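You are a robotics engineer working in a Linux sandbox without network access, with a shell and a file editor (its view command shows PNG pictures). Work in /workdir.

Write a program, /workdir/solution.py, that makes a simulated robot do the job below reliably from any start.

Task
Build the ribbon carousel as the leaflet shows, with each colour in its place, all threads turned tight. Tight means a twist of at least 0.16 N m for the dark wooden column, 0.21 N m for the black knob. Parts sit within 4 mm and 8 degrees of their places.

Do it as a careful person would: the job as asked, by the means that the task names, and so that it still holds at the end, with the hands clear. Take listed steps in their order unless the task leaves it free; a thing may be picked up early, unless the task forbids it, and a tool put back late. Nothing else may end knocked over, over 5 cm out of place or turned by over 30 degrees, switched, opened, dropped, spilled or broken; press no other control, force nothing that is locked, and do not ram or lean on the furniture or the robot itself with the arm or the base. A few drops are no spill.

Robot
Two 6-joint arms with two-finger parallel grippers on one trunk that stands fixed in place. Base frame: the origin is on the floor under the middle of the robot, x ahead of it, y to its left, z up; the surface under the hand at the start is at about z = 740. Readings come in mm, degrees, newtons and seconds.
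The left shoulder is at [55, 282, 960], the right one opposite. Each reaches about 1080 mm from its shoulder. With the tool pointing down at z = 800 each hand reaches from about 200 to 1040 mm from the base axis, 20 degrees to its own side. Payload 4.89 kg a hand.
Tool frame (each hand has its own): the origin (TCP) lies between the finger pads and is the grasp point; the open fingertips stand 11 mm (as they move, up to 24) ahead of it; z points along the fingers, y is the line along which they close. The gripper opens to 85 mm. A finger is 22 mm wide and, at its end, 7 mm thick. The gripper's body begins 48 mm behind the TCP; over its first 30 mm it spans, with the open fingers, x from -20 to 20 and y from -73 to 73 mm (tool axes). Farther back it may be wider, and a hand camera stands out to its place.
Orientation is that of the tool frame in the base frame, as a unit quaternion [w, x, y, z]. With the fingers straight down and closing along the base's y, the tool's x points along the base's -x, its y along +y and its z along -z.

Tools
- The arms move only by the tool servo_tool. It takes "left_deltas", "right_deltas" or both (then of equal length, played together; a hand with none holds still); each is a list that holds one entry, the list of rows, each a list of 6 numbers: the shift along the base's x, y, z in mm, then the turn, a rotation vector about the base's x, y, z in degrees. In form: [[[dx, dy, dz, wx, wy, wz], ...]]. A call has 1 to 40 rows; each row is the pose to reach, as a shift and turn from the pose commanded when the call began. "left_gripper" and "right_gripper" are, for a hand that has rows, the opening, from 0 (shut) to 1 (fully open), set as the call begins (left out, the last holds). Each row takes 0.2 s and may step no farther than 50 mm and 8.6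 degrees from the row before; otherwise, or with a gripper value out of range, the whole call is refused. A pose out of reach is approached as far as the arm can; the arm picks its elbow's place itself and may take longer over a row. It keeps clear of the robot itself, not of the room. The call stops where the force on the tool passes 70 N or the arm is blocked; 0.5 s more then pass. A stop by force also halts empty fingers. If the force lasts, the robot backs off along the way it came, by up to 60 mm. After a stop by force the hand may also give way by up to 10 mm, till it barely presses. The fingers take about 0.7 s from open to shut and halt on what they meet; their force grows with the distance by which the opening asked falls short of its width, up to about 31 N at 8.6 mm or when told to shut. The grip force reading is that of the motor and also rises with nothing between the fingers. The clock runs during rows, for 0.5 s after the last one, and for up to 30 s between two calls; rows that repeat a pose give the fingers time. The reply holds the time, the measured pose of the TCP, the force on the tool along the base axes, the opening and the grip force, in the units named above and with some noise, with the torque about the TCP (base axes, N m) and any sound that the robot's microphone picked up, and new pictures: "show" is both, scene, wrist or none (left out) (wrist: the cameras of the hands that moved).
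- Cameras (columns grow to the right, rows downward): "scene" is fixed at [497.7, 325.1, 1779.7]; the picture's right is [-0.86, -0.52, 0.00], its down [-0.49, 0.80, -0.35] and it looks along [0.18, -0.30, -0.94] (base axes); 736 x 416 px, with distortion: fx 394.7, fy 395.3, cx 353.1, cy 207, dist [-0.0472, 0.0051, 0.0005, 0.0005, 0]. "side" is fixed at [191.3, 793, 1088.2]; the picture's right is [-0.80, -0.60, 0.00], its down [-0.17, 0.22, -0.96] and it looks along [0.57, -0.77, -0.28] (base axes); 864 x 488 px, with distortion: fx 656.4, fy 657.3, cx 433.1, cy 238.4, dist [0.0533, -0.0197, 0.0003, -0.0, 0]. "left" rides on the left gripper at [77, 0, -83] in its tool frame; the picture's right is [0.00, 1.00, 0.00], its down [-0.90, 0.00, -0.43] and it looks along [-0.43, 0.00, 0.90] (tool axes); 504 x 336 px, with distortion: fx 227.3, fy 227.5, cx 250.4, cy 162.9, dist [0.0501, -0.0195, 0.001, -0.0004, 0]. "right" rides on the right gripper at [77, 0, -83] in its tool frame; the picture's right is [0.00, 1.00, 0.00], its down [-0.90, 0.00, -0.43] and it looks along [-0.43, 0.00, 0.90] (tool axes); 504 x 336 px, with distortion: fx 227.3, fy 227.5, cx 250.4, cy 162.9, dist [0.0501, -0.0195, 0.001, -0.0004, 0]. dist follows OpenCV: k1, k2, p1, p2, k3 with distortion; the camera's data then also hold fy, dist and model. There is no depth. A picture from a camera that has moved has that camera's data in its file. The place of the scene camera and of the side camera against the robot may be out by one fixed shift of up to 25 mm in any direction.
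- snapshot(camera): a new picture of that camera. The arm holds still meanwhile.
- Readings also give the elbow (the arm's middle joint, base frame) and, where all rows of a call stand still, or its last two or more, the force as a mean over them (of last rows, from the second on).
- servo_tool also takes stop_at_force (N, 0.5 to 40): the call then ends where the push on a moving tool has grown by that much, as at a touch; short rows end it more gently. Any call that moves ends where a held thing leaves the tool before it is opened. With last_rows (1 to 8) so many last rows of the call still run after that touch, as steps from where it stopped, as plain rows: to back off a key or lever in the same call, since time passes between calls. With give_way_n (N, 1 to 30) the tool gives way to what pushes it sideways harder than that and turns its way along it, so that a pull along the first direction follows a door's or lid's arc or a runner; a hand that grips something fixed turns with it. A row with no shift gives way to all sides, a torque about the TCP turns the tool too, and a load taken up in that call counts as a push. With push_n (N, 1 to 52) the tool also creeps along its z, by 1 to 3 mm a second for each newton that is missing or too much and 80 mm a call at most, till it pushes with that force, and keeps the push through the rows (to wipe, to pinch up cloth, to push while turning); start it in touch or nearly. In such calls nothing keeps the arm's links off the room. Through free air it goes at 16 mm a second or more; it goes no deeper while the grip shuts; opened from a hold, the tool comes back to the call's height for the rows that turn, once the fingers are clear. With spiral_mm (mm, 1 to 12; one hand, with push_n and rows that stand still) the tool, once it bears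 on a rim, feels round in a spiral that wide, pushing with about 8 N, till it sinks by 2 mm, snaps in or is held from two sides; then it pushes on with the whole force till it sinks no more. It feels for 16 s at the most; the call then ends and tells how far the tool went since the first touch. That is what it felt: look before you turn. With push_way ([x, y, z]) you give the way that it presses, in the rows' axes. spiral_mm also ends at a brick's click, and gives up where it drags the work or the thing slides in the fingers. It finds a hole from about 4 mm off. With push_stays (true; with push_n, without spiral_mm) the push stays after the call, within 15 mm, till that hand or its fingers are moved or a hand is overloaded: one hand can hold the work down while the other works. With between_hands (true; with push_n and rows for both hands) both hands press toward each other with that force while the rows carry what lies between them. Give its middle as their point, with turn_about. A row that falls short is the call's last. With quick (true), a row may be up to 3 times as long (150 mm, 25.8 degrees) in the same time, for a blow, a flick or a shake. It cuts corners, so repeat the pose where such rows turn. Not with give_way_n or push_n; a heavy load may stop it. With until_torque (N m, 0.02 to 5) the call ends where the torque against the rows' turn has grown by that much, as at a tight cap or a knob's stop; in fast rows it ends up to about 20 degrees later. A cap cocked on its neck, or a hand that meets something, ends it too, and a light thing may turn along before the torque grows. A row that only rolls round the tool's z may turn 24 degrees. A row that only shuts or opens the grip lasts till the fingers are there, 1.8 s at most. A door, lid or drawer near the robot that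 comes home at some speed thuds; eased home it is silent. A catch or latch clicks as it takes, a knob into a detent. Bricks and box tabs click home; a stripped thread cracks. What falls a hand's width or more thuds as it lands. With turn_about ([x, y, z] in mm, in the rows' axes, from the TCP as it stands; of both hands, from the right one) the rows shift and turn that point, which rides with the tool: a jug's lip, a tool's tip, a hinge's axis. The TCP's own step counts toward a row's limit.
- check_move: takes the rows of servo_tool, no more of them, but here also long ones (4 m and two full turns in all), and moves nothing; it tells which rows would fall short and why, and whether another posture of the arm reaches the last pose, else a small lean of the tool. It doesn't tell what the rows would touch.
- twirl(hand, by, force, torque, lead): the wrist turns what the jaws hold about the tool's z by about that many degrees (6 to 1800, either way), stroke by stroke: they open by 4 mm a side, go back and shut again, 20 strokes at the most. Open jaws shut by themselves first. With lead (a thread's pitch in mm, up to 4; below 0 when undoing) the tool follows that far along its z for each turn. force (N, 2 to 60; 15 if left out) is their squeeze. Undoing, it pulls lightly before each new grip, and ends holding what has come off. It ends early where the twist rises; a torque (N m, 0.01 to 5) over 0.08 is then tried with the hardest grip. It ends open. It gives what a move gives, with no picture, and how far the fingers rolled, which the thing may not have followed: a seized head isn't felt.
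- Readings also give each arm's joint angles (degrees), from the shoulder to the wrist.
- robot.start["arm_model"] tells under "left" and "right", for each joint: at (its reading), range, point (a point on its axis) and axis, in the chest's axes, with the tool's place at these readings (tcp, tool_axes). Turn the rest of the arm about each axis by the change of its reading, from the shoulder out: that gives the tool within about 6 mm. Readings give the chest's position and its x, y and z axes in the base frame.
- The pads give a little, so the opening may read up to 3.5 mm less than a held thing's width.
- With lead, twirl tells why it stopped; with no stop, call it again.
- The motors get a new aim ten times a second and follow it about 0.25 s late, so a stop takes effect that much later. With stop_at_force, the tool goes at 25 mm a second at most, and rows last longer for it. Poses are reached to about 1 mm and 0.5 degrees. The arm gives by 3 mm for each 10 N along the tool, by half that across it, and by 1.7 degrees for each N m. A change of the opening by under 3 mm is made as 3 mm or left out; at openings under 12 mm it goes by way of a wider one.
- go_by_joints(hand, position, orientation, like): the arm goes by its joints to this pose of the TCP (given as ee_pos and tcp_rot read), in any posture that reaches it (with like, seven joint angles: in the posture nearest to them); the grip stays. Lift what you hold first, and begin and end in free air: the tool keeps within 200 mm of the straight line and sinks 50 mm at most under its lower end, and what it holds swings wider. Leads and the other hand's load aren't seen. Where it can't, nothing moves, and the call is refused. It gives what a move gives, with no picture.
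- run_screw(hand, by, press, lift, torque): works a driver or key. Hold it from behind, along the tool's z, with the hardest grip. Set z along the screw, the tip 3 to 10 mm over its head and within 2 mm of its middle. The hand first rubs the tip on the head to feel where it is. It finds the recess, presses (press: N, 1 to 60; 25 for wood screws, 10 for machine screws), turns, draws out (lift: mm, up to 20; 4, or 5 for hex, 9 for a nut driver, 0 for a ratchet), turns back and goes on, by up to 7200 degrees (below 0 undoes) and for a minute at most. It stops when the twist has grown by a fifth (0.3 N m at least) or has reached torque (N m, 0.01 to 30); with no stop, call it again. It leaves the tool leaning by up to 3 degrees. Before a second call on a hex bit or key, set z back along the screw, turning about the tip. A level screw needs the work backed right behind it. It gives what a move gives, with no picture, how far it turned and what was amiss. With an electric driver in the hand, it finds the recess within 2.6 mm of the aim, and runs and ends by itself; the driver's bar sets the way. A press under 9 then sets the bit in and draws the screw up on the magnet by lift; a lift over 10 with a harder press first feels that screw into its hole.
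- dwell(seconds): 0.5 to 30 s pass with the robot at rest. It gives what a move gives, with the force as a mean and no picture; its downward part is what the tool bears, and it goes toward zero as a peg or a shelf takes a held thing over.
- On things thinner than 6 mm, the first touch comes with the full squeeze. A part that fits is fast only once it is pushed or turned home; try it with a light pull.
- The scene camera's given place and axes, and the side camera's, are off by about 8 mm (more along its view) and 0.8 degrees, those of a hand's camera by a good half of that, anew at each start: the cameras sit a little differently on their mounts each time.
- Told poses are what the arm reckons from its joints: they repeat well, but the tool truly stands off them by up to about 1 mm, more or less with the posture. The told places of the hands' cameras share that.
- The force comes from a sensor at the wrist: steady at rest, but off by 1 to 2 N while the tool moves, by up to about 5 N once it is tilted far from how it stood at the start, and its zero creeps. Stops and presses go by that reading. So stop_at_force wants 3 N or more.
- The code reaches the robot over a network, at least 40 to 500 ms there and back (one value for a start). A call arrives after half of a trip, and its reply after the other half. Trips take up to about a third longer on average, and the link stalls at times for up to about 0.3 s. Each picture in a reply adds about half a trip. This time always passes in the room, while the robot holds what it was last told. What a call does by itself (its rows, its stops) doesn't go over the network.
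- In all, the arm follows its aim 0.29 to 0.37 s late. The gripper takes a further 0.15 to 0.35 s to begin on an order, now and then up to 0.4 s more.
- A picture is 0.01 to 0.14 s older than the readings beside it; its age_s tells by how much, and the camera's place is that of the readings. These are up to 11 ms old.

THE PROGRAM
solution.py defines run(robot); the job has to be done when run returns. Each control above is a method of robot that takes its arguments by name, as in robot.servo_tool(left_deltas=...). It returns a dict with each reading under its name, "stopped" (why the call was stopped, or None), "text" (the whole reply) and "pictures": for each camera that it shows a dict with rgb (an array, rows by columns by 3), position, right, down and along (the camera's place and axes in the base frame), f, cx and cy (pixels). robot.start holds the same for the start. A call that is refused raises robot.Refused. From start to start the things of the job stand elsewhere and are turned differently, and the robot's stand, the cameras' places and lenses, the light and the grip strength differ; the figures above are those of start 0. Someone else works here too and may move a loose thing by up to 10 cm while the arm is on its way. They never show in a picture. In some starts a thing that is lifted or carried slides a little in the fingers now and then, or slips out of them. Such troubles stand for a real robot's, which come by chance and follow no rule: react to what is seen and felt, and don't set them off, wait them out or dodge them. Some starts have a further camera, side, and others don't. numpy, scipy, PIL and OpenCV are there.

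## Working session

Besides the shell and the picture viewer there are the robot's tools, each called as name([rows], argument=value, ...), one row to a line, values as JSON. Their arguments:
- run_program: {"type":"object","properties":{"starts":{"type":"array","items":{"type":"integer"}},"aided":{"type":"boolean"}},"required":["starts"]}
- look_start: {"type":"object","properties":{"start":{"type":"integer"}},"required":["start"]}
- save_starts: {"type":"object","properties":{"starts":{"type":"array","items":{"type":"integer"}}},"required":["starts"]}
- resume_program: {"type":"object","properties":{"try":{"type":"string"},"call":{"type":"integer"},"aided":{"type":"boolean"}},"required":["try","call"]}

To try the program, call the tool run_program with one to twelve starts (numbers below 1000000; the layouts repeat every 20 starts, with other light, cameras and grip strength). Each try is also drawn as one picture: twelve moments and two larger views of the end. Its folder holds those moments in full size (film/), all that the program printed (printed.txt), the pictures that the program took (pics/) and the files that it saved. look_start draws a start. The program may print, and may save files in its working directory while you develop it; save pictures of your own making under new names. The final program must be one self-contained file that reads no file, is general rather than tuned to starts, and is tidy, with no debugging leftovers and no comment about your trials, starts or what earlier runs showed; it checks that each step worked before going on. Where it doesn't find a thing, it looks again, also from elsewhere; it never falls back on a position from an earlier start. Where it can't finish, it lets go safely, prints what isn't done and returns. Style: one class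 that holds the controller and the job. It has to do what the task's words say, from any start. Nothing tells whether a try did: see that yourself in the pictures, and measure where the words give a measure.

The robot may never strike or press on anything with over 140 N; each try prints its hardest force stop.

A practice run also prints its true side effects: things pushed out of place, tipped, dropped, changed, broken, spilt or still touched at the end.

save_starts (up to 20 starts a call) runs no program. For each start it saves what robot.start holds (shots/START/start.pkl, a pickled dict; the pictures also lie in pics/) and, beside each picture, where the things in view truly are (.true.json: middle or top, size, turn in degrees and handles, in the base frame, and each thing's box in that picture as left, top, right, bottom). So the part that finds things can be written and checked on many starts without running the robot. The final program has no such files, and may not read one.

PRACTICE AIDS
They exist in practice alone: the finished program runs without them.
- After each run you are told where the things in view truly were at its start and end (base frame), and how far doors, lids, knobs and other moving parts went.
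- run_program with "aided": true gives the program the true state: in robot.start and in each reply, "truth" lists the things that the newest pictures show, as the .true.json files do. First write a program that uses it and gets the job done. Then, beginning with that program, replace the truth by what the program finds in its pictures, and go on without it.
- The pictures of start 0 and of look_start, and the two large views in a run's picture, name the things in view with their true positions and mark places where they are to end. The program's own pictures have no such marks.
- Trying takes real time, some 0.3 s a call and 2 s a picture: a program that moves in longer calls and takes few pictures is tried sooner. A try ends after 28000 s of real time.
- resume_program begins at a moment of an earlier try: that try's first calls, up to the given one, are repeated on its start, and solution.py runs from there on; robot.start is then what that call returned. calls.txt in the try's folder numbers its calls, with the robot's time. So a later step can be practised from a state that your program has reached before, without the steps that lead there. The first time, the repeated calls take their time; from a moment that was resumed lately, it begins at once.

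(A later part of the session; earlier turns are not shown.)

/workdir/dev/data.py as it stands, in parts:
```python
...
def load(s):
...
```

run_program(starts=[176,177,178,179,180,181,182,183,184,185,186,187])

```text
start 176: the program ran to its end; ended at 1136 s after 585 calls; force stops 0; side effects: none; picture: runs/033_start176/film.png
truly, at the start (base frame, mm): carousel foot middle [773.0, -17.0, 758.0], turned -155.0 degrees; wooden spindle middle [664.0, -394.0, 807.0], turned -85.0 degrees; wooden spindle middle [739.0, -387.0, 807.0], turned -85.0 degrees; wooden spindle middle [814.0, -380.0, 807.0], turned -85.0 degrees; purple ribbon spool middle [582.0, 204.0, 766.0], turned -114.0 degrees; yellow ribbon spool middle [827.0, 404.0, 765.0], turned -175.0 degrees; red ribbon spool middle [755.0, 233.0, 761.0], turned -90.0 degrees; teal ribbon spool middle [582.0, 381.0, 759.0], turned 94.0 degrees; pink ribbon spool middle [697.0, 308.0, 756.0], turned -83.0 degrees; blue ribbon spool middle [823.0, 309.0, 761.0], turned 86.0 degrees; orange ribbon spool middle [848.0, 229.0, 760.0], turned 36.0 degrees; green ribbon spool middle [682.0, 183.0, 755.0], turned 14.0 degrees; three-armed cover middle [861.0, -250.0, 760.0], turned -85.0 degrees; dark wooden column middle [717.0, -309.0, 808.0], turned -85.0 degrees; black knob middle [757.0, -181.0, 758.0], turned -131.0 degrees; ribbon spool board middle [755.0, 315.0, 743.0], turned -90.0 degrees
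truly, at the end (base frame, mm): carousel foot middle [773.0, -16.0, 758.0], turned -155.0 degrees; wooden spindle middle [795.0, -66.0, 821.0], turned -101.0 degrees; wooden spindle middle [804.0, 27.0, 821.0], turned -75.0 degrees; wooden spindle middle [719.0, -11.0, 821.0], turned -90.0 degrees; purple ribbon spool middle [795.0, -66.0, 797.0], turned -163.0 degrees; yellow ribbon spool middle [795.0, -66.0, 837.0], turned 164.0 degrees; red ribbon spool middle [804.0, 27.0, 791.0], turned -65.0 degrees; teal ribbon spool middle [804.0, 27.0, 820.0], turned 119.0 degrees; pink ribbon spool middle [804.0, 27.0, 844.0], turned -73.0 degrees; blue ribbon spool middle [720.0, -11.0, 791.0], turned 80.0 degrees; orange ribbon spool middle [719.0, -12.0, 820.0], turned 30.0 degrees; green ribbon spool middle [719.0, -12.0, 844.0], turned 9.0 degrees; three-armed cover middle [782.0, -6.0, 869.0], turned -36.0 degrees; dark wooden column middle [773.0, -16.0, 823.0], turned -90.0 degrees; black knob middle [773.0, -16.0, 886.0], turned -140.0 degrees; closet door middle [627.0, -716.0, 1056.0], slid to 880.0 (shut 0.0, open 880.0)
truly, parts that move: closet door slides from 0 (shut) to 880 (open) mm: 880 at the start, 880 to 880 on the way, 880 at the end
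The carousel is built.

start 177: the program ran to its end; ended at 1317 s after 664 calls; force stops 0; side effects: none; picture: runs/033_start177/film.png
truly, at the start (base frame, mm): carousel foot middle [598.0, 76.0, 758.0], turned 59.0 degrees; wooden spindle middle [548.0, -348.0, 807.0], turned -85.0 degrees; wooden spindle middle [623.0, -341.0, 807.0], turned -85.0 degrees; wooden spindle middle [697.0, -335.0, 807.0], turned -85.0 degrees; purple ribbon spool middle [569.0, 384.0, 767.0], turned 145.0 degrees; yellow ribbon spool middle [723.0, 460.0, 765.0], turned 58.0 degrees; red ribbon spool middle [623.0, 275.0, 761.0], turned -69.0 degrees; teal ribbon spool middle [567.0, 461.0, 760.0], turned 2.0 degrees; pink ribbon spool middle [646.0, 444.0, 756.0], turned -178.0 degrees; blue ribbon spool middle [665.0, 357.0, 761.0], turned -92.0 degrees; orange ribbon spool middle [768.0, 306.0, 760.0], turned 71.0 degrees; green ribbon spool middle [487.0, 259.0, 754.0], turned -118.0 degrees; three-armed cover middle [745.0, -206.0, 760.0], turned -85.0 degrees; dark wooden column middle [601.0, -263.0, 808.0], turned -85.0 degrees; black knob middle [508.0, -141.0, 758.0], turned -22.0 degrees; ribbon spool board middle [665.0, 357.0, 743.0], turned -92.0 degrees
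truly, at the end (base frame, mm): carousel foot middle [598.0, 76.0, 758.0], turned 59.0 degrees; wooden spindle middle [645.0, 103.0, 821.0], turned -85.0 degrees; wooden spindle middle [598.0, 22.0, 821.0], turned -79.0 degrees; wooden spindle middle [552.0, 104.0, 821.0], turned -86.0 degrees; purple ribbon spool middle [553.0, 104.0, 797.0], turned 113.0 degrees; yellow ribbon spool middle [553.0, 104.0, 837.0], turned 57.0 degrees; red ribbon spool middle [597.0, 22.0, 791.0], turned -13.0 degrees; teal ribbon spool middle [598.0, 22.0, 820.0], turned 46.0 degrees; pink ribbon spool middle [597.0, 23.0, 844.0], turned -135.0 degrees; blue ribbon spool middle [645.0, 103.0, 791.0], turned -93.0 degrees; orange ribbon spool middle [646.0, 102.0, 820.0], turned 89.0 degrees; green ribbon spool middle [646.0, 103.0, 844.0], turned -118.0 degrees; three-armed cover middle [611.0, 83.0, 869.0], turned -60.0 degrees; dark wooden column middle [598.0, 76.0, 823.0], turned -86.0 degrees; black knob middle [598.0, 76.0, 886.0], turned -27.0 degrees; closet door middle [527.0, -666.0, 1056.0], slid to 880.0 (shut 0.0, open 880.0)
truly, parts that move: closet door slides from 0 (shut) to 880 (open) mm: 880 at the start, 880 to 880 on the way, 880 at the end
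Trouble: the orange spool would not go into its place.
The carousel is built.

start 178: the program ran to its end; ended at 1134 s after 595 calls; force stops 0; side effects: none; picture: runs/033_start178/film.png
truly, at the start (base frame, mm): carousel foot middle [699.0, 93.0, 758.0], turned -110.0 degrees; wooden spindle middle [539.0, -298.0, 807.0], turned -93.0 degrees; wooden spindle middle [614.0, -301.0, 807.0], turned -93.0 degrees; wooden spindle middle [688.0, -305.0, 807.0], turned -93.0 degrees; purple ribbon spool middle [539.0, 460.0, 767.0], turned 2.0 degrees; yellow ribbon spool middle [711.0, 489.0, 765.0], turned 87.0 degrees; red ribbon spool middle [723.0, 325.0, 761.0], turned 3.0 degrees; teal ribbon spool middle [555.0, 526.0, 760.0], turned -92.0 degrees; pink ribbon spool middle [625.0, 527.0, 756.0], turned -160.0 degrees; blue ribbon spool middle [638.0, 420.0, 761.0], turned 69.0 degrees; orange ribbon spool middle [753.0, 416.0, 760.0], turned 136.0 degrees; green ribbon spool middle [565.0, 286.0, 755.0], turned 69.0 degrees; three-armed cover middle [753.0, -183.0, 760.0], turned -93.0 degrees; dark wooden column middle [603.0, -221.0, 808.0], turned -93.0 degrees; black knob middle [489.0, -343.0, 752.0], turned 124.0 degrees; ribbon spool board middle [667.0, 416.0, 743.0], turned -92.0 degrees
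truly, at the end (base frame, mm): carousel foot middle [699.0, 93.0, 758.0], turned -110.0 degrees; wooden spindle middle [690.0, 146.0, 821.0], turned -83.0 degrees; wooden spindle middle [657.0, 58.0, 821.0], turned -98.0 degrees; wooden spindle middle [750.0, 74.0, 821.0], turned -97.0 degrees; purple ribbon spool middle [750.0, 74.0, 797.0], turned -32.0 degrees; yellow ribbon spool middle [750.0, 74.0, 837.0], turned 81.0 degrees; red ribbon spool middle [690.0, 146.0, 791.0], turned -40.0 degrees; teal ribbon spool middle [690.0, 146.0, 820.0], turned -142.0 degrees; pink ribbon spool middle [690.0, 146.0, 844.0], turned 164.0 degrees; blue ribbon spool middle [658.0, 58.0, 791.0], turned 77.0 degrees; orange ribbon spool middle [657.0, 58.0, 820.0], turned 146.0 degrees; green ribbon spool middle [658.0, 58.0, 844.0], turned 65.0 degrees; three-armed cover middle [697.0, 106.0, 869.0], turned 9.0 degrees; dark wooden column middle [699.0, 93.0, 823.0], turned -99.0 degrees; black knob middle [699.0, 93.0, 886.0], turned 123.0 degrees; closet door middle [527.0, -616.0, 1056.0], slid to 880.0 (shut 0.0, open 880.0)
truly, parts that move: closet door slides from 0 (shut) to 880 (open) mm: 880 at the start, 880 to 880 on the way, 880 at the end
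Trouble: the blue spool has moved.
The carousel is built.

start 179: the program ran to its end; ended at 1340 s after 606 calls; force stops 0; side effects: none; picture: runs/033_start179/film.png
truly, at the start (base frame, mm): carousel foot middle [627.0, 50.0, 758.0], turned 149.0 degrees; wooden spindle middle [507.0, -326.0, 807.0], turned -86.0 degrees; wooden spindle middle [582.0, -320.0, 807.0], turned -86.0 degrees; wooden spindle middle [657.0, -315.0, 807.0], turned -86.0 degrees; purple ribbon spool middle [526.0, 464.0, 767.0], turned 22.0 degrees; yellow ribbon spool middle [625.0, 373.0, 765.0], turned -90.0 degrees; red ribbon spool middle [705.0, 291.0, 761.0], turned -51.0 degrees; teal ribbon spool middle [444.0, 472.0, 760.0], turned 54.0 degrees; pink ribbon spool middle [605.0, 447.0, 756.0], turned -90.0 degrees; blue ribbon spool middle [585.0, 287.0, 761.0], turned -117.0 degrees; orange ribbon spool middle [702.0, 396.0, 760.0], turned 178.0 degrees; green ribbon spool middle [452.0, 273.0, 756.0], turned 134.0 degrees; three-armed cover middle [706.0, -186.0, 760.0], turned -86.0 degrees; dark wooden column middle [561.0, -242.0, 808.0], turned -86.0 degrees; black knob middle [434.0, -316.0, 755.0], turned 93.0 degrees; ribbon spool board middle [605.0, 365.0, 743.0], turned -90.0 degrees
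truly, at the end (base frame, mm): carousel foot middle [626.0, 50.0, 758.0], turned 147.0 degrees; wooden spindle middle [601.0, 98.0, 821.0], turned -103.0 degrees; wooden spindle middle [680.0, 48.0, 821.0], turned -81.0 degrees; wooden spindle middle [596.0, 5.0, 821.0], turned -73.0 degrees; purple ribbon spool middle [597.0, 4.0, 797.0], turned 48.0 degrees; yellow ribbon spool middle [597.0, 4.0, 837.0], turned -78.0 degrees; red ribbon spool middle [679.0, 47.0, 791.0], turned -52.0 degrees; teal ribbon spool middle [680.0, 47.0, 820.0], turned 50.0 degrees; pink ribbon spool middle [680.0, 47.0, 844.0], turned -94.0 degrees; blue ribbon spool middle [601.0, 98.0, 791.0], turned -149.0 degrees; orange ribbon spool middle [601.0, 97.0, 820.0], turned 144.0 degrees; green ribbon spool middle [601.0, 98.0, 844.0], turned 116.0 degrees; three-armed cover middle [640.0, 49.0, 869.0], turned -93.0 degrees; dark wooden column middle [626.0, 50.0, 823.0], turned -88.0 degrees; black knob middle [626.0, 50.0, 886.0], turned -53.0 degrees; closet door middle [477.0, -666.0, 1056.0], slid to 880.0 (shut 0.0, open 880.0)
truly, parts that move: closet door slides from 0 (shut) to 880 (open) mm: 880 at the start, 880 to 880 on the way, 880 at the end
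The carousel is built.

start 180: the program ran to its end; ended at 1334 s after 618 calls; force stops 0; side effects: none; picture: runs/033_start180/film.png
truly, at the start (base frame, mm): carousel foot middle [711.0, 71.0, 758.0], turned -91.0 degrees; wooden spindle middle [579.0, -282.0, 807.0], turned -100.0 degrees; wooden spindle middle [653.0, -294.0, 807.0], turned -100.0 degrees; wooden spindle middle [727.0, -307.0, 807.0], turned -100.0 degrees; purple ribbon spool middle [637.0, 382.0, 767.0], turned -96.0 degrees; yellow ribbon spool middle [665.0, 467.0, 765.0], turned -40.0 degrees; red ribbon spool middle [705.0, 283.0, 761.0], turned -90.0 degrees; teal ribbon spool middle [529.0, 375.0, 758.0], turned -135.0 degrees; pink ribbon spool middle [780.0, 290.0, 756.0], turned -53.0 degrees; blue ribbon spool middle [742.0, 451.0, 761.0], turned -8.0 degrees; orange ribbon spool middle [810.0, 365.0, 760.0], turned -90.0 degrees; green ribbon spool middle [586.0, 232.0, 755.0], turned -35.0 degrees; three-armed cover middle [806.0, -193.0, 760.0], turned -100.0 degrees; dark wooden column middle [652.0, -213.0, 808.0], turned -100.0 degrees; black knob middle [578.0, -398.0, 752.0], turned 91.0 degrees; carousel parts board middle [712.0, -213.0, 751.0], turned -100.0 degrees
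truly, at the end (base frame, mm): carousel foot middle [711.0, 71.0, 758.0], turned -91.0 degrees; wooden spindle middle [683.0, 25.0, 821.0], turned -84.0 degrees; wooden spindle middle [765.0, 70.0, 821.0], turned -101.0 degrees; wooden spindle middle [685.0, 118.0, 821.0], turned -101.0 degrees; purple ribbon spool middle [765.0, 70.0, 797.0], turned -99.0 degrees; yellow ribbon spool middle [764.0, 70.0, 837.0], turned -41.0 degrees; red ribbon spool middle [685.0, 119.0, 791.0], turned -129.0 degrees; teal ribbon spool middle [686.0, 118.0, 820.0], turned -166.0 degrees; pink ribbon spool middle [685.0, 118.0, 844.0], turned -69.0 degrees; blue ribbon spool middle [683.0, 25.0, 791.0], turned 18.0 degrees; orange ribbon spool middle [683.0, 25.0, 820.0], turned -61.0 degrees; green ribbon spool middle [683.0, 25.0, 844.0], turned -22.0 degrees; three-armed cover middle [724.0, 70.0, 869.0], turned -92.0 degrees; dark wooden column middle [711.0, 71.0, 823.0], turned -101.0 degrees; black knob middle [711.0, 71.0, 886.0], turned 74.0 degrees; closet door middle [577.0, -666.0, 1056.0], slid to 880.0 (shut 0.0, open 880.0)
truly, parts that move: closet door slides from 0 (shut) to 880 (open) mm: 880 at the start, 880 to 880 on the way, 880 at the end
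The carousel is built.

start 181: the program ran to its end; ended at 1135 s after 600 calls; force stops 0; side effects: none; picture: runs/033_start181/film.png
truly, at the start (base frame, mm): carousel foot middle [702.0, -9.0, 758.0], turned -135.0 degrees; wooden spindle middle [592.0, -378.0, 807.0], turned -91.0 degrees; wooden spindle middle [667.0, -379.0, 807.0], turned -91.0 degrees; wooden spindle middle [742.0, -380.0, 807.0], turned -91.0 degrees; purple ribbon spool middle [533.0, 214.0, 766.0], turned 129.0 degrees; yellow ribbon spool middle [658.0, 328.0, 765.0], turned -1.0 degrees; red ribbon spool middle [707.0, 238.0, 761.0], turned -92.0 degrees; teal ribbon spool middle [576.0, 400.0, 760.0], turned -120.0 degrees; pink ribbon spool middle [657.0, 401.0, 756.0], turned -106.0 degrees; blue ribbon spool middle [733.0, 349.0, 761.0], turned 148.0 degrees; orange ribbon spool middle [788.0, 246.0, 760.0], turned -113.0 degrees; green ribbon spool middle [637.0, 240.0, 756.0], turned 163.0 degrees; three-armed cover middle [803.0, -256.0, 760.0], turned -91.0 degrees; dark wooden column middle [653.0, -299.0, 808.0], turned -91.0 degrees; black knob middle [564.0, -194.0, 758.0], turned -178.0 degrees; ribbon spool board middle [710.0, 320.0, 743.0], turned -92.0 degrees
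truly, at the end (base frame, mm): carousel foot middle [701.0, -10.0, 758.0], turned -134.0 degrees; wooden spindle middle [649.0, -25.0, 821.0], turned -86.0 degrees; wooden spindle middle [740.0, -48.0, 821.0], turned -91.0 degrees; wooden spindle middle [715.0, 42.0, 821.0], turned -107.0 degrees; purple ribbon spool middle [740.0, -48.0, 797.0], turned 132.0 degrees; yellow ribbon spool middle [740.0, -48.0, 837.0], turned -30.0 degrees; red ribbon spool middle [715.0, 42.0, 791.0], turned -47.0 degrees; teal ribbon spool middle [715.0, 42.0, 820.0], turned -89.0 degrees; pink ribbon spool middle [715.0, 42.0, 844.0], turned -76.0 degrees; blue ribbon spool middle [650.0, -25.0, 791.0], turned 145.0 degrees; orange ribbon spool middle [649.0, -25.0, 820.0], turned -113.0 degrees; green ribbon spool middle [650.0, -25.0, 844.0], turned 165.0 degrees; three-armed cover middle [705.0, 4.0, 869.0], turned -14.0 degrees; dark wooden column middle [701.0, -10.0, 823.0], turned -90.0 degrees; black knob middle [701.0, -10.0, 886.0], turned 179.0 degrees; closet door middle [577.0, -716.0, 1056.0], slid to 880.0 (shut 0.0, open 880.0)
truly, parts that move: closet door slides from 0 (shut) to 880 (open) mm: 880 at the start, 880 to 880 on the way, 880 at the end
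Trouble: the blue spool has moved.
The carousel is built.

start 182: the program ran to its end; ended at 1196 s after 623 calls; force stops 0; side effects: none; picture: runs/033_start182/film.png
truly, at the start (base frame, mm): carousel foot middle [663.0, -1.0, 758.0], turned 87.0 degrees; wooden spindle middle [543.0, -350.0, 807.0], turned -94.0 degrees; wooden spindle middle [617.0, -355.0, 807.0], turned -94.0 degrees; wooden spindle middle [692.0, -360.0, 807.0], turned -94.0 degrees; purple ribbon spool middle [564.0, 313.0, 767.0], turned 28.0 degrees; yellow ribbon spool middle [738.0, 278.0, 765.0], turned 75.0 degrees; red ribbon spool middle [644.0, 297.0, 761.0], turned -28.0 degrees; teal ribbon spool middle [481.0, 412.0, 758.0], turned 117.0 degrees; pink ribbon spool middle [629.0, 462.0, 756.0], turned -80.0 degrees; blue ribbon spool middle [655.0, 365.0, 761.0], turned -90.0 degrees; orange ribbon spool middle [760.0, 365.0, 760.0], turned -90.0 degrees; green ribbon spool middle [539.0, 236.0, 755.0], turned -177.0 degrees; three-armed cover middle [760.0, -240.0, 760.0], turned -94.0 degrees; dark wooden column middle [608.0, -274.0, 808.0], turned -94.0 degrees; black knob middle [655.0, -284.0, 758.0], turned 142.0 degrees; ribbon spool board middle [655.0, 365.0, 743.0], turned -90.0 degrees
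truly, at the end (base frame, mm): carousel foot middle [663.0, -1.0, 758.0], turned 87.0 degrees; wooden spindle middle [688.0, -49.0, 821.0], turned -112.0 degrees; wooden spindle middle [693.0, 44.0, 821.0], turned -84.0 degrees; wooden spindle middle [610.0, 2.0, 821.0], turned -98.0 degrees; purple ribbon spool middle [610.0, 3.0, 797.0], turned 24.0 degrees; yellow ribbon spool middle [610.0, 3.0, 837.0], turned 71.0 degrees; red ribbon spool middle [687.0, -49.0, 791.0], turned -46.0 degrees; teal ribbon spool middle [687.0, -49.0, 820.0], turned -22.0 degrees; pink ribbon spool middle [688.0, -49.0, 844.0], turned -99.0 degrees; blue ribbon spool middle [693.0, 45.0, 791.0], turned -109.0 degrees; orange ribbon spool middle [693.0, 44.0, 820.0], turned -64.0 degrees; green ribbon spool middle [693.0, 44.0, 844.0], turned -166.0 degrees; three-armed cover middle [671.0, 10.0, 869.0], turned -34.0 degrees; dark wooden column middle [663.0, -1.0, 823.0], turned -98.0 degrees; black knob middle [663.0, -1.0, 886.0], turned 133.0 degrees; closet door middle [527.0, -666.0, 1056.0], slid to 880.0 (shut 0.0, open 880.0)
truly, parts that move: closet door slides from 0 (shut) to 880 (open) mm: 880 at the start, 880 to 880 on the way, 880 at the end
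The carousel is built.

start 183: the program ran to its end; ended at 1212 s after 653 calls; force stops 0; side effects: none; picture: runs/033_start183/film.png
truly, at the start (base frame, mm): carousel foot middle [602.0, 80.0, 758.0], turned -32.0 degrees; wooden spindle middle [535.0, -355.0, 807.0], turned -90.0 degrees; wooden spindle middle [610.0, -355.0, 807.0], turned -90.0 degrees; wooden spindle middle [685.0, -355.0, 807.0], turned -90.0 degrees; purple ribbon spool middle [550.0, 364.0, 767.0], turned -89.0 degrees; yellow ribbon spool middle [692.0, 431.0, 765.0], turned 88.0 degrees; red ribbon spool middle [754.0, 301.0, 761.0], turned -74.0 degrees; teal ribbon spool middle [548.0, 446.0, 760.0], turned -89.0 degrees; pink ribbon spool middle [625.0, 468.0, 756.0], turned 90.0 degrees; blue ribbon spool middle [671.0, 321.0, 761.0], turned 151.0 degrees; orange ribbon spool middle [763.0, 381.0, 760.0], turned 180.0 degrees; green ribbon spool middle [538.0, 266.0, 756.0], turned 62.0 degrees; three-armed cover middle [744.0, -230.0, 760.0], turned -90.0 degrees; dark wooden column middle [595.0, -275.0, 808.0], turned -90.0 degrees; black knob middle [539.0, -127.0, 755.0], turned -165.0 degrees; carousel parts board middle [655.0, -265.0, 751.0], turned -90.0 degrees
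truly, at the end (base frame, mm): carousel foot middle [602.0, 80.0, 758.0], turned -32.0 degrees; wooden spindle middle [548.0, 82.0, 821.0], turned -92.0 degrees; wooden spindle middle [626.0, 32.0, 821.0], turned -108.0 degrees; wooden spindle middle [631.0, 125.0, 821.0], turned -77.0 degrees; purple ribbon spool middle [631.0, 125.0, 797.0], turned -77.0 degrees; yellow ribbon spool middle [631.0, 125.0, 837.0], turned 99.0 degrees; red ribbon spool middle [547.0, 83.0, 791.0], turned -92.0 degrees; teal ribbon spool middle [548.0, 83.0, 820.0], turned -92.0 degrees; pink ribbon spool middle [548.0, 83.0, 844.0], turned 87.0 degrees; blue ribbon spool middle [626.0, 32.0, 791.0], turned 118.0 degrees; orange ribbon spool middle [626.0, 32.0, 820.0], turned 146.0 degrees; green ribbon spool middle [626.0, 32.0, 844.0], turned 44.0 degrees; three-armed cover middle [608.0, 68.0, 869.0], turned -153.0 degrees; dark wooden column middle [602.0, 80.0, 823.0], turned -92.0 degrees; black knob middle [602.0, 80.0, 886.0], turned -175.0 degrees; closet door middle [527.0, -666.0, 1056.0], slid to 880.0 (shut 0.0, open 880.0)
truly, parts that move: closet door slides from 0 (shut) to 880 (open) mm: 880 at the start, 880 to 880 on the way, 880 at the end
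The carousel is built.

start 184: the program ran to its end; ended at 607 s after 300 calls; force stops 0; side effects: none; picture: runs/033_start184/film.png
truly, at the start (base frame, mm): carousel foot middle [651.0, 15.0, 758.0], turned 34.0 degrees; wooden spindle middle [588.0, -341.0, 807.0], turned -91.0 degrees; wooden spindle middle [663.0, -342.0, 807.0], turned -91.0 degrees; wooden spindle middle [738.0, -343.0, 807.0], turned -91.0 degrees; purple ribbon spool middle [623.0, 272.0, 767.0], turned -22.0 degrees; yellow ribbon spool middle [807.0, 422.0, 765.0], turned -13.0 degrees; red ribbon spool middle [701.0, 290.0, 761.0], turned -88.0 degrees; teal ribbon spool middle [573.0, 482.0, 760.0], turned 72.0 degrees; pink ribbon spool middle [656.0, 462.0, 756.0], turned 137.0 degrees; blue ribbon spool middle [698.0, 371.0, 761.0], turned -88.0 degrees; orange ribbon spool middle [769.0, 349.0, 760.0], turned -179.0 degrees; green ribbon spool middle [529.0, 312.0, 755.0], turned 98.0 degrees; three-armed cover middle [798.0, -219.0, 760.0], turned -91.0 degrees; dark wooden column middle [649.0, -262.0, 808.0], turned -91.0 degrees; black knob middle [798.0, -320.0, 758.0], turned 129.0 degrees; ribbon spool board middle [698.0, 371.0, 743.0], turned -88.0 degrees
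truly, at the end (base frame, mm): carousel foot middle [651.0, 14.0, 758.0], turned 34.0 degrees; wooden spindle middle [627.0, -34.0, 821.0], turned -69.0 degrees; wooden spindle middle [622.0, 59.0, 821.0], turned -102.0 degrees; wooden spindle middle [692.0, -16.0, 765.0], turned 9.0 degrees; purple ribbon spool middle [623.0, 272.0, 767.0], turned -22.0 degrees; yellow ribbon spool middle [807.0, 422.0, 765.0], turned -13.0 degrees; red ribbon spool middle [701.0, 290.0, 761.0], turned -88.0 degrees; teal ribbon spool middle [573.0, 482.0, 760.0], turned 72.0 degrees; pink ribbon spool middle [656.0, 462.0, 756.0], turned 137.0 degrees; blue ribbon spool middle [698.0, 371.0, 761.0], turned -88.0 degrees; orange ribbon spool middle [769.0, 349.0, 760.0], turned -179.0 degrees; green ribbon spool middle [529.0, 312.0, 755.0], turned 98.0 degrees; three-armed cover middle [798.0, -219.0, 760.0], turned -91.0 degrees; dark wooden column middle [651.0, 14.0, 823.0], turned -87.0 degrees; black knob middle [798.0, -320.0, 758.0], turned 129.0 degrees; closet door middle [577.0, -666.0, 1056.0], slid to 880.0 (shut 0.0, open 880.0)
truly, parts that move: closet door slides from 0 (shut) to 880 (open) mm: 880 at the start, 880 to 880 on the way, 880 at the end
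Trouble: the right spindle left the fingers.
Trouble: the fingers did not get round the right spindle.
Trouble: something is in the way to the right spindle.
Trouble: the fingers did not get round the right spindle.
Trouble: the fingers did not get round the right spindle.
Trouble: something is in the way to the right spindle.
Trouble: the fingers did not get round the right spindle.
Trouble: something is in the way to the right spindle.
Not done: right spindle, blue spool, red spool, purple spool, orange spool, teal spool, yellow spool, green spool, pink spool, cover, black knob.

start 185: the program ran to its end; ended at 1214 s after 612 calls; force stops 0; side effects: none; picture: runs/033_start185/film.png
truly, at the start (base frame, mm): carousel foot middle [651.0, 91.0, 758.0], turned -59.0 degrees; wooden spindle middle [539.0, -307.0, 807.0], turned -84.0 degrees; wooden spindle middle [613.0, -299.0, 807.0], turned -84.0 degrees; wooden spindle middle [688.0, -291.0, 807.0], turned -84.0 degrees; purple ribbon spool middle [533.0, 350.0, 767.0], turned 94.0 degrees; yellow ribbon spool middle [766.0, 500.0, 765.0], turned -84.0 degrees; red ribbon spool middle [679.0, 325.0, 761.0], turned -84.0 degrees; teal ribbon spool middle [500.0, 493.0, 760.0], turned -173.0 degrees; pink ribbon spool middle [628.0, 429.0, 756.0], turned -83.0 degrees; blue ribbon spool middle [707.0, 420.0, 761.0], turned 106.0 degrees; orange ribbon spool middle [747.0, 356.0, 760.0], turned 104.0 degrees; green ribbon spool middle [609.0, 322.0, 756.0], turned 142.0 degrees; three-armed cover middle [734.0, -161.0, 760.0], turned -84.0 degrees; dark wooden column middle [590.0, -221.0, 808.0], turned -84.0 degrees; black knob middle [529.0, -226.0, 758.0], turned 147.0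 degrees; carousel parts board middle [649.0, -205.0, 751.0], turned -84.0 degrees
truly, at the end (base frame, mm): carousel foot middle [650.0, 91.0, 758.0], turned -60.0 degrees; wooden spindle middle [603.0, 118.0, 821.0], turned -83.0 degrees; wooden spindle middle [651.0, 37.0, 821.0], turned -83.0 degrees; wooden spindle middle [697.0, 118.0, 821.0], turned -76.0 degrees; purple ribbon spool middle [697.0, 119.0, 797.0], turned 98.0 degrees; yellow ribbon spool middle [698.0, 119.0, 837.0], turned -83.0 degrees; red ribbon spool middle [604.0, 117.0, 791.0], turned -76.0 degrees; teal ribbon spool middle [604.0, 118.0, 820.0], turned -172.0 degrees; pink ribbon spool middle [604.0, 117.0, 844.0], turned -83.0 degrees; blue ribbon spool middle [651.0, 37.0, 791.0], turned 59.0 degrees; orange ribbon spool middle [651.0, 37.0, 820.0], turned 149.0 degrees; green ribbon spool middle [651.0, 37.0, 844.0], turned -173.0 degrees; three-armed cover middle [650.0, 78.0, 869.0], turned 180.0 degrees; dark wooden column middle [650.0, 91.0, 823.0], turned -83.0 degrees; black knob middle [650.0, 91.0, 886.0], turned 143.0 degrees; closet door middle [527.0, -616.0, 1056.0], slid to 880.0 (shut 0.0, open 880.0)
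truly, parts that move: closet door slides from 0 (shut) to 880 (open) mm: 880 at the start, 880 to 880 on the way, 880 at the end
Trouble: the red spool has moved.
The carousel is built.

start 186: the program ran to its end; ended at 1306 s after 625 calls; force stops 0; side effects: none; picture: runs/033_start186/film.png
truly, at the start (base frame, mm): carousel foot middle [791.0, -35.0, 758.0], turned -1.0 degrees; wooden spindle middle [622.0, -423.0, 807.0], turned -101.0 degrees; wooden spindle middle [695.0, -437.0, 807.0], turned -101.0 degrees; wooden spindle middle [769.0, -452.0, 807.0], turned -101.0 degrees; purple ribbon spool middle [926.0, 334.0, 766.0], turned -82.0 degrees; yellow ribbon spool middle [831.0, 325.0, 765.0], turned 14.0 degrees; red ribbon spool middle [711.0, 203.0, 761.0], turned 87.0 degrees; teal ribbon spool middle [683.0, 397.0, 759.0], turned 180.0 degrees; pink ribbon spool middle [755.0, 347.0, 756.0], turned -90.0 degrees; blue ribbon spool middle [755.0, 265.0, 761.0], turned -90.0 degrees; orange ribbon spool middle [840.0, 243.0, 760.0], turned 54.0 degrees; green ribbon spool middle [592.0, 136.0, 755.0], turned 70.0 degrees; three-armed cover middle [851.0, -341.0, 760.0], turned -101.0 degrees; dark wooden column middle [696.0, -356.0, 808.0], turned -101.0 degrees; black knob middle [717.0, -231.0, 758.0], turned 177.0 degrees; carousel parts board middle [757.0, -358.0, 751.0], turned -101.0 degrees
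truly, at the end (base frame, mm): carousel foot middle [790.0, -36.0, 758.0], turned -1.0 degrees; wooden spindle middle [743.0, -62.0, 821.0], turned -102.0 degrees; wooden spindle middle [792.0, 18.0, 821.0], turned -103.0 degrees; wooden spindle middle [836.0, -64.0, 821.0], turned -100.0 degrees; purple ribbon spool middle [791.0, 17.0, 797.0], turned -126.0 degrees; yellow ribbon spool middle [793.0, 18.0, 837.0], turned 58.0 degrees; red ribbon spool middle [743.0, -62.0, 791.0], turned 85.0 degrees; teal ribbon spool middle [743.0, -63.0, 820.0], turned 134.0 degrees; pink ribbon spool middle [743.0, -62.0, 844.0], turned -91.0 degrees; blue ribbon spool middle [836.0, -63.0, 791.0], turned -114.0 degrees; orange ribbon spool middle [836.0, -64.0, 820.0], turned 37.0 degrees; green ribbon spool middle [837.0, -64.0, 844.0], turned 74.0 degrees; three-armed cover middle [802.0, -43.0, 869.0], turned -122.0 degrees; dark wooden column middle [790.0, -36.0, 823.0], turned -102.0 degrees; black knob middle [790.0, -36.0, 886.0], turned 154.0 degrees; carousel parts board middle [757.0, -358.0, 751.0], turned -101.0 degrees
Trouble: the yellow spool left the fingers.
The carousel is built.

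start 187: the program ran to its end; ended at 1223 s after 640 calls; force stops 0; side effects: none; picture: runs/033_start187/film.png
truly, at the start (base frame, mm): carousel foot middle [712.0, -48.0, 758.0], turned 22.0 degrees; wooden spindle middle [534.0, -406.0, 807.0], turned -88.0 degrees; wooden spindle middle [609.0, -403.0, 807.0], turned -88.0 degrees; wooden spindle middle [684.0, -400.0, 807.0], turned -88.0 degrees; purple ribbon spool middle [570.0, 307.0, 767.0], turned -21.0 degrees; yellow ribbon spool middle [755.0, 408.0, 765.0], turned -86.0 degrees; red ribbon spool middle [684.0, 244.0, 761.0], turned 154.0 degrees; teal ribbon spool middle [477.0, 380.0, 758.0], turned 75.0 degrees; pink ribbon spool middle [662.0, 414.0, 756.0], turned -132.0 degrees; blue ribbon spool middle [662.0, 337.0, 761.0], turned -91.0 degrees; orange ribbon spool middle [766.0, 268.0, 760.0], turned 11.0 degrees; green ribbon spool middle [586.0, 205.0, 756.0], turned -106.0 degrees; three-armed cover middle [738.0, -273.0, 760.0], turned -88.0 degrees; dark wooden column middle [591.0, -324.0, 808.0], turned -88.0 degrees; black knob middle [464.0, -451.0, 756.0], turned -59.0 degrees; carousel parts board middle [650.0, -311.0, 751.0], turned -88.0 degrees
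truly, at the end (base frame, mm): carousel foot middle [711.0, -49.0, 758.0], turned 22.0 degrees; wooden spindle middle [678.0, -91.0, 821.0], turned -81.0 degrees; wooden spindle middle [765.0, -57.0, 821.0], turned -80.0 degrees; wooden spindle middle [691.0, 1.0, 821.0], turned -56.0 degrees; purple ribbon spool middle [691.0, 1.0, 797.0], turned -43.0 degrees; yellow ribbon spool middle [692.0, 1.0, 837.0], turned -109.0 degrees; red ribbon spool middle [678.0, -91.0, 791.0], turned 176.0 degrees; teal ribbon spool middle [678.0, -91.0, 820.0], turned -8.0 degrees; pink ribbon spool middle [679.0, -91.0, 844.0], turned -126.0 degrees; blue ribbon spool middle [765.0, -57.0, 791.0], turned -115.0 degrees; orange ribbon spool middle [765.0, -57.0, 820.0], turned 18.0 degrees; green ribbon spool middle [764.0, -57.0, 844.0], turned -99.0 degrees; three-armed cover middle [725.0, -51.0, 869.0], turned -99.0 degrees; dark wooden column middle [711.0, -49.0, 823.0], turned -81.0 degrees; black knob middle [711.0, -49.0, 886.0], turned 117.0 degrees; closet door middle [527.0, -716.0, 1056.0], slid to 880.0 (shut 0.0, open 880.0)
truly, parts that move: closet door slides from 0 (shut) to 880 (open) mm: 880 at the start, 880 to 880 on the way, 880 at the end
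The carousel is built.
```

```bash
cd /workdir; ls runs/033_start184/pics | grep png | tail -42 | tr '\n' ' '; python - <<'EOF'
from PIL import Image
import glob
fs=sorted(glob.glob('/workdir/runs/033_start184/pics/*right.png'))
fs=fs[-36:]
sel=[fs[i] for i in (0,2,3,4,5,6,7,8,9)]
print([f[-13:-10] for f in sel])
W=Image.new('RGB',(504*3,336*3))
for i,f in enumerate(sel): W.paste(Image.open(f).convert('RGB'),((i%3)*504,(i//3)*336))
W.save('/workdir/view/c184.png')
EOF
```

```text
206_right.png 209_right.png 213_right.png 218_right.png 221_right.png 226_right.png 231_right.png 233_right.png 235_right.png 239_right.png 242_right.png 248_right.png 250_right.png 253_right.png 255_right.png 257_right.png 260_right.png 264_right.png 268_right.png 270_right.png 272_right.png 278_right.png 280_right.png 282_right.png 286_right.png 289_right.png 293_right.png 295_right.png 297_right.png 301_right.png 304_right.png 308_right.png 310_right.png 312_right.png 318_right.png 320_right.png 322_right.png 325_right.png 328_right.png 333_right.png 335_right.png 337_right.png ['231', '235', '239', '242', '248', '250', '253', '255', '257']
```

View /workdir/view/c184.png

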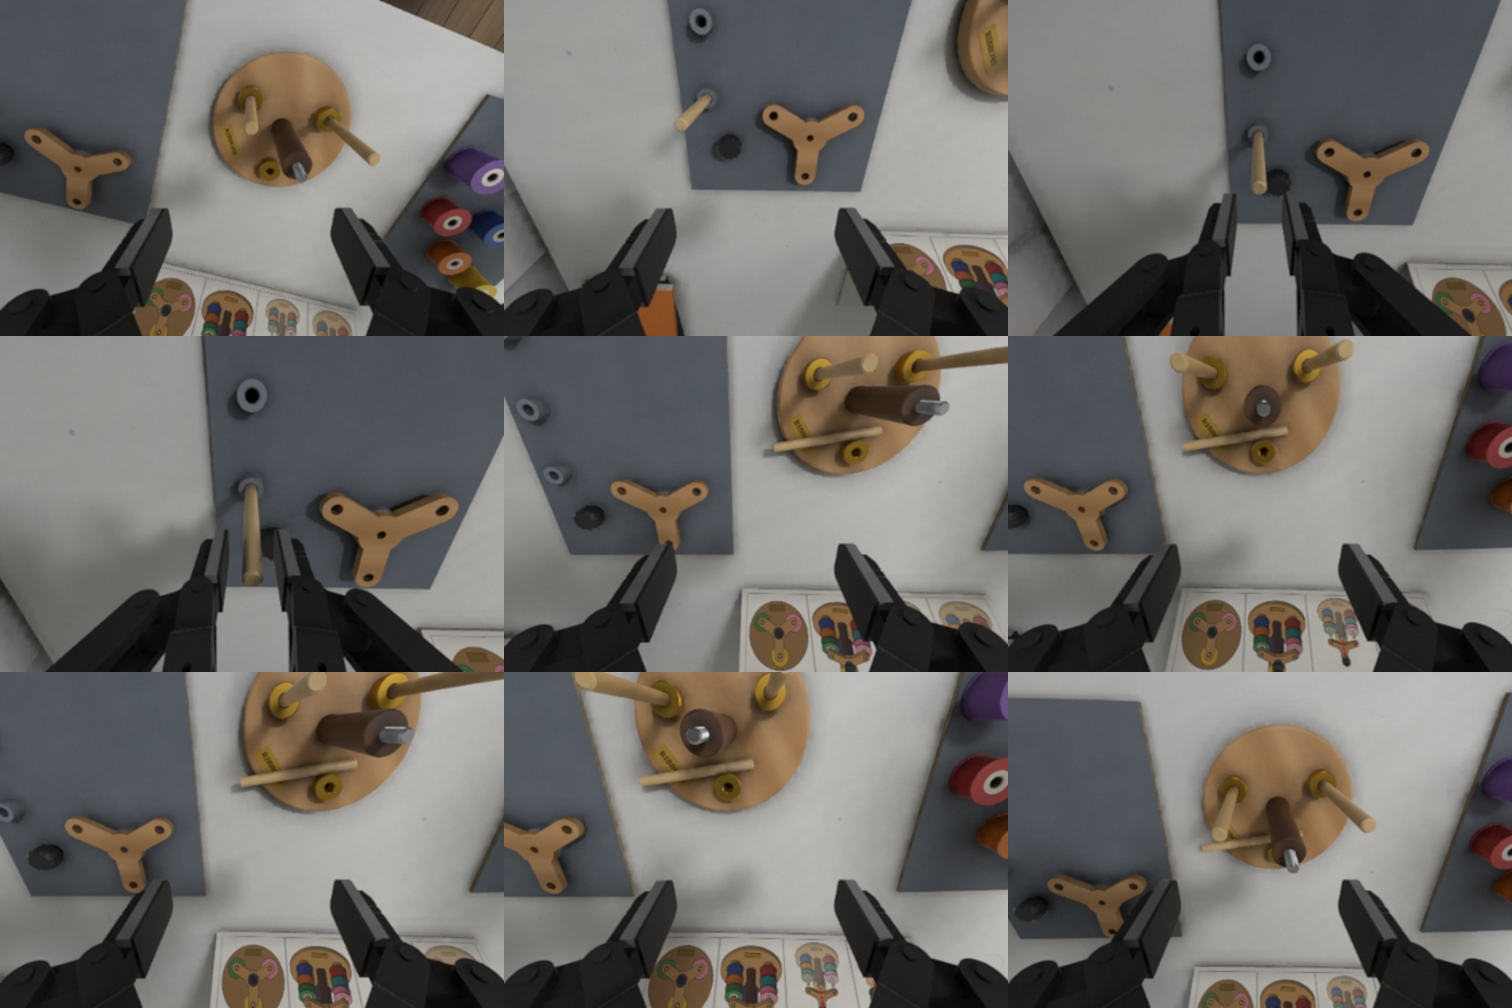

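```bash
cd /workdir; python - <<'EOF'
from PIL import Image
import json, numpy as np
sel=[260,264,286,289,301,304,325,328]
W=Image.new('RGB',(504*4*3//4,336*2*3//4))
for i,n in enumerate(sel):
    W.paste(Image.open(f'/workdir/runs/033_start184/pics/{n}_right.png').convert('RGB').resize((378,252)),((i%4)*378,(i//4)*252))
    d=json.load(open(f'/workdir/runs/033_start184/pics/{n}_right.json'))
    r,dn,al=[np.array(d[k]) for k in('right','down','along')]
    z=0.9*al-0.43*dn; x=-0.9*dn-0.43*al
    print(n,np.round(np.array(d['position'])-77*x+83*z),np.round(z,2),np.round(r,2))
W.save('/workdir/view/c184b.png')
EOF
grep -n "^def gripper" -A28 dev/p2_shapes.py; grep -n "^def clearance" -A16 dev/p2_shapes.py; grep -n "^def grip_on" -A14 dev/p2_shapes.py;  grep -n "^def foot_shape" -A20 dev/p2_shapes.py
```

```text
260 [693. -11. 813.] [-0.    0.02 -1.  ] [-0.99 -0.16 -0.  ]
264 [693. -16. 783.] [-0. -0. -1.] [-0.99 -0.16  0.  ]
286 [697. -35. 813.] [-0.    0.01 -1.  ] [-0.99 -0.16  0.  ]
289 [697. -40. 784.] [ 0.   -0.01 -1.  ] [-0.99 -0.16 -0.  ]
301 [693. -11. 812.] [ 0.    0.01 -1.  ] [0.99 0.16 0.  ]
304 [694. -16. 784.] [-0.01  0.02 -1.  ] [ 0.99  0.16 -0.  ]
325 [697. -33. 813.] [ 0.    0.03 -1.  ] [0.99 0.17 0.01]
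328 [697. -35. 784.] [ 0.  0. -1.] [0.99 0.17 0.  ]
116:def gripper(opening):
117-    """The hand as lumps in the tool frame: fingers, links, body, wrist and, last, the camera."""
118-    tip, half = fingertip(opening), opening / 2
119-    sides = [((-11, half, tip - 38), (11, half + 7, tip)),
120-             ((-8, half + 7, tip - 45), (8, half + 14, tip - 3)),
121-             ((-19, max(half - 3, 3), -48), (19, half + 33, tip - 41)),
122-             ((-20, 0, -100), (20, 62 + 0.14 * opening, -48))]
123-    sides += [((a[0], -b[1], a[2]), (b[0], -a[1], b[2])) for a, b in sides]
124-    return [box(*corners) for corners in sides + [((-38, -42, -260), (38, 42, -78)), ((30, -22, -260), (97, 22, -70))]]
125-
126-
127-def skin(lumps):
128-    """Points all over the outside of some lumps."""
129-    layers = [part.points for part in lumps]
130-    for part in lumps:
131-        low, high = part.points.min(0), part.points.max(0)
132-        layers += [part.points[::3] * (1, 1, 0) + UP * z for z in np.arange(low[2] + 8, high[2], 8)]
133-        top = np.array(list(product(np.arange(low[0], high[0], 6), np.arange(low[1], high[1], 6), [high[2]])))
134-        layers.append(top[(top @ part.planes[:, :3].T + part.planes[:, 3] < 0.1).all(1)])
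135-    return np.vstack(layers)
136-
137-
138-def clearance(tool, opening, points, most=10.0):
139-    """The least gap between the hand and these points, up to most."""
140-    local = apply(inv(tool), points)
141-    local = local[(np.abs(local - (30, 0, -115)) < (80, 90, 160)).all(1)]
142-    gaps = (np.maximum(part.points.min(0) - local, local - part.points.max(0)) for part in gripper(round(opening)))
143-    return min(norm(np.maximum(gap, 0), axis=1).min(initial=most) for gap in gaps)
144-
138:def clearance(tool, opening, points, most=10.0):
139-    """The least gap between the hand and these points, up to most."""
140-    local = apply(inv(tool), points)
141-    local = local[(np.abs(local - (30, 0, -115)) < (80, 90, 160)).all(1)]
142-    gaps = (np.maximum(part.points.min(0) - local, local - part.points.max(0)) for part in gripper(round(opening)))
143-    return min(norm(np.maximum(gap, 0), axis=1).min(initial=most) for gap in gaps)
144-
145-
146-def centre(shape, at):
147-    return apply(at, UP * shape.height / 2)
148-
149-
150-def centred(shape, middle, rot):
151-    return pose(middle - rot[:, 2] * shape.height / 2, rot)
152-
153-
154-def upright_ways(step):
175:def grip_on(part, spin, pitch, share=None):
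176-    """The tool's pose in a part's frame, at the usual pinch or at a share of its height.
177-
178-    With pitch, the fingers slant away from the camera's side.
179-    """
180-    pinch = part.pinch if share is None else UP * part.shape.height * share
181-    return pose(rot=spun(spin)) @ pose(pinch, tool_axes(0, (0, -pitch, 0))) @ pose(-PAD_OFFSET * UP)
182-
183-
184-def squared(part, held):
185-    """How a part sits in the tool frame once the pads have centred and straightened it."""
186-    rot = swing(held[:3, 2], held[:3, 2] * (1, 0, 1)) @ held[:3, :3]
187-    if part.kind == 'cover':
188-        rot = rot @ spun(wrap(bearing(-rot[0]), 120))
189-    pinch = apply(inv(held), PAD_OFFSET * UP) * UP
102:def foot_shape():
103-    sockets = SOCKET_RADIUS * heading(np.array([0, 120, 240]))
104-    lumps = [turned([(85.5, 0), (85.9, 17.8), (85.3, 19)], 'wood', shade=10)]
105-    lumps += [turned([(13.7, 20), (13.7, 35), (12.8, 36)], 'brass', c, 27) for c in sockets]
106-    lumps.append(lump(list(product((-58, -74.2), (-23, 23), (19.8, 20.2))), 'brass'))
107-    plate = np.array([(x, y, 20.0) for x in (-61, -71) for y in (-18, -6, 6, 18)])
108-    bare = np.vstack([plate @ spun(a).T for a in (120, 240)])
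109-    probes = [('wood', 1, circle(79, 20, 12)), ('wood', -1, circle(102, 10, 12)),
110-              ('brass', 0.5, np.vstack([circle(10, 36, 4, c) for c in sockets])),
111-              ('brass', 0.5, plate), ('brass', -0.5, bare)]
112-    return model(lumps, 86, 36, probes, rough=probes[:2], headings=range(0, 360, 10))
113-
114-
115-@lru_cache(None)
116-def gripper(opening):
117-    """The hand as lumps in the tool frame: fingers, links, body, wrist and, last, the camera."""
118-    tip, half = fingertip(opening), opening / 2
119-    sides = [((-11, half, tip - 38), (11, half + 7, tip)),
120-             ((-8, half + 7, tip - 45), (8, half + 14, tip - 3)),
121-             ((-19, max(half - 3, 3), -48), (19, half + 33, tip - 41)),
122-             ((-20, 0, -100), (20, 62 + 0.14 * opening, -48))]
```

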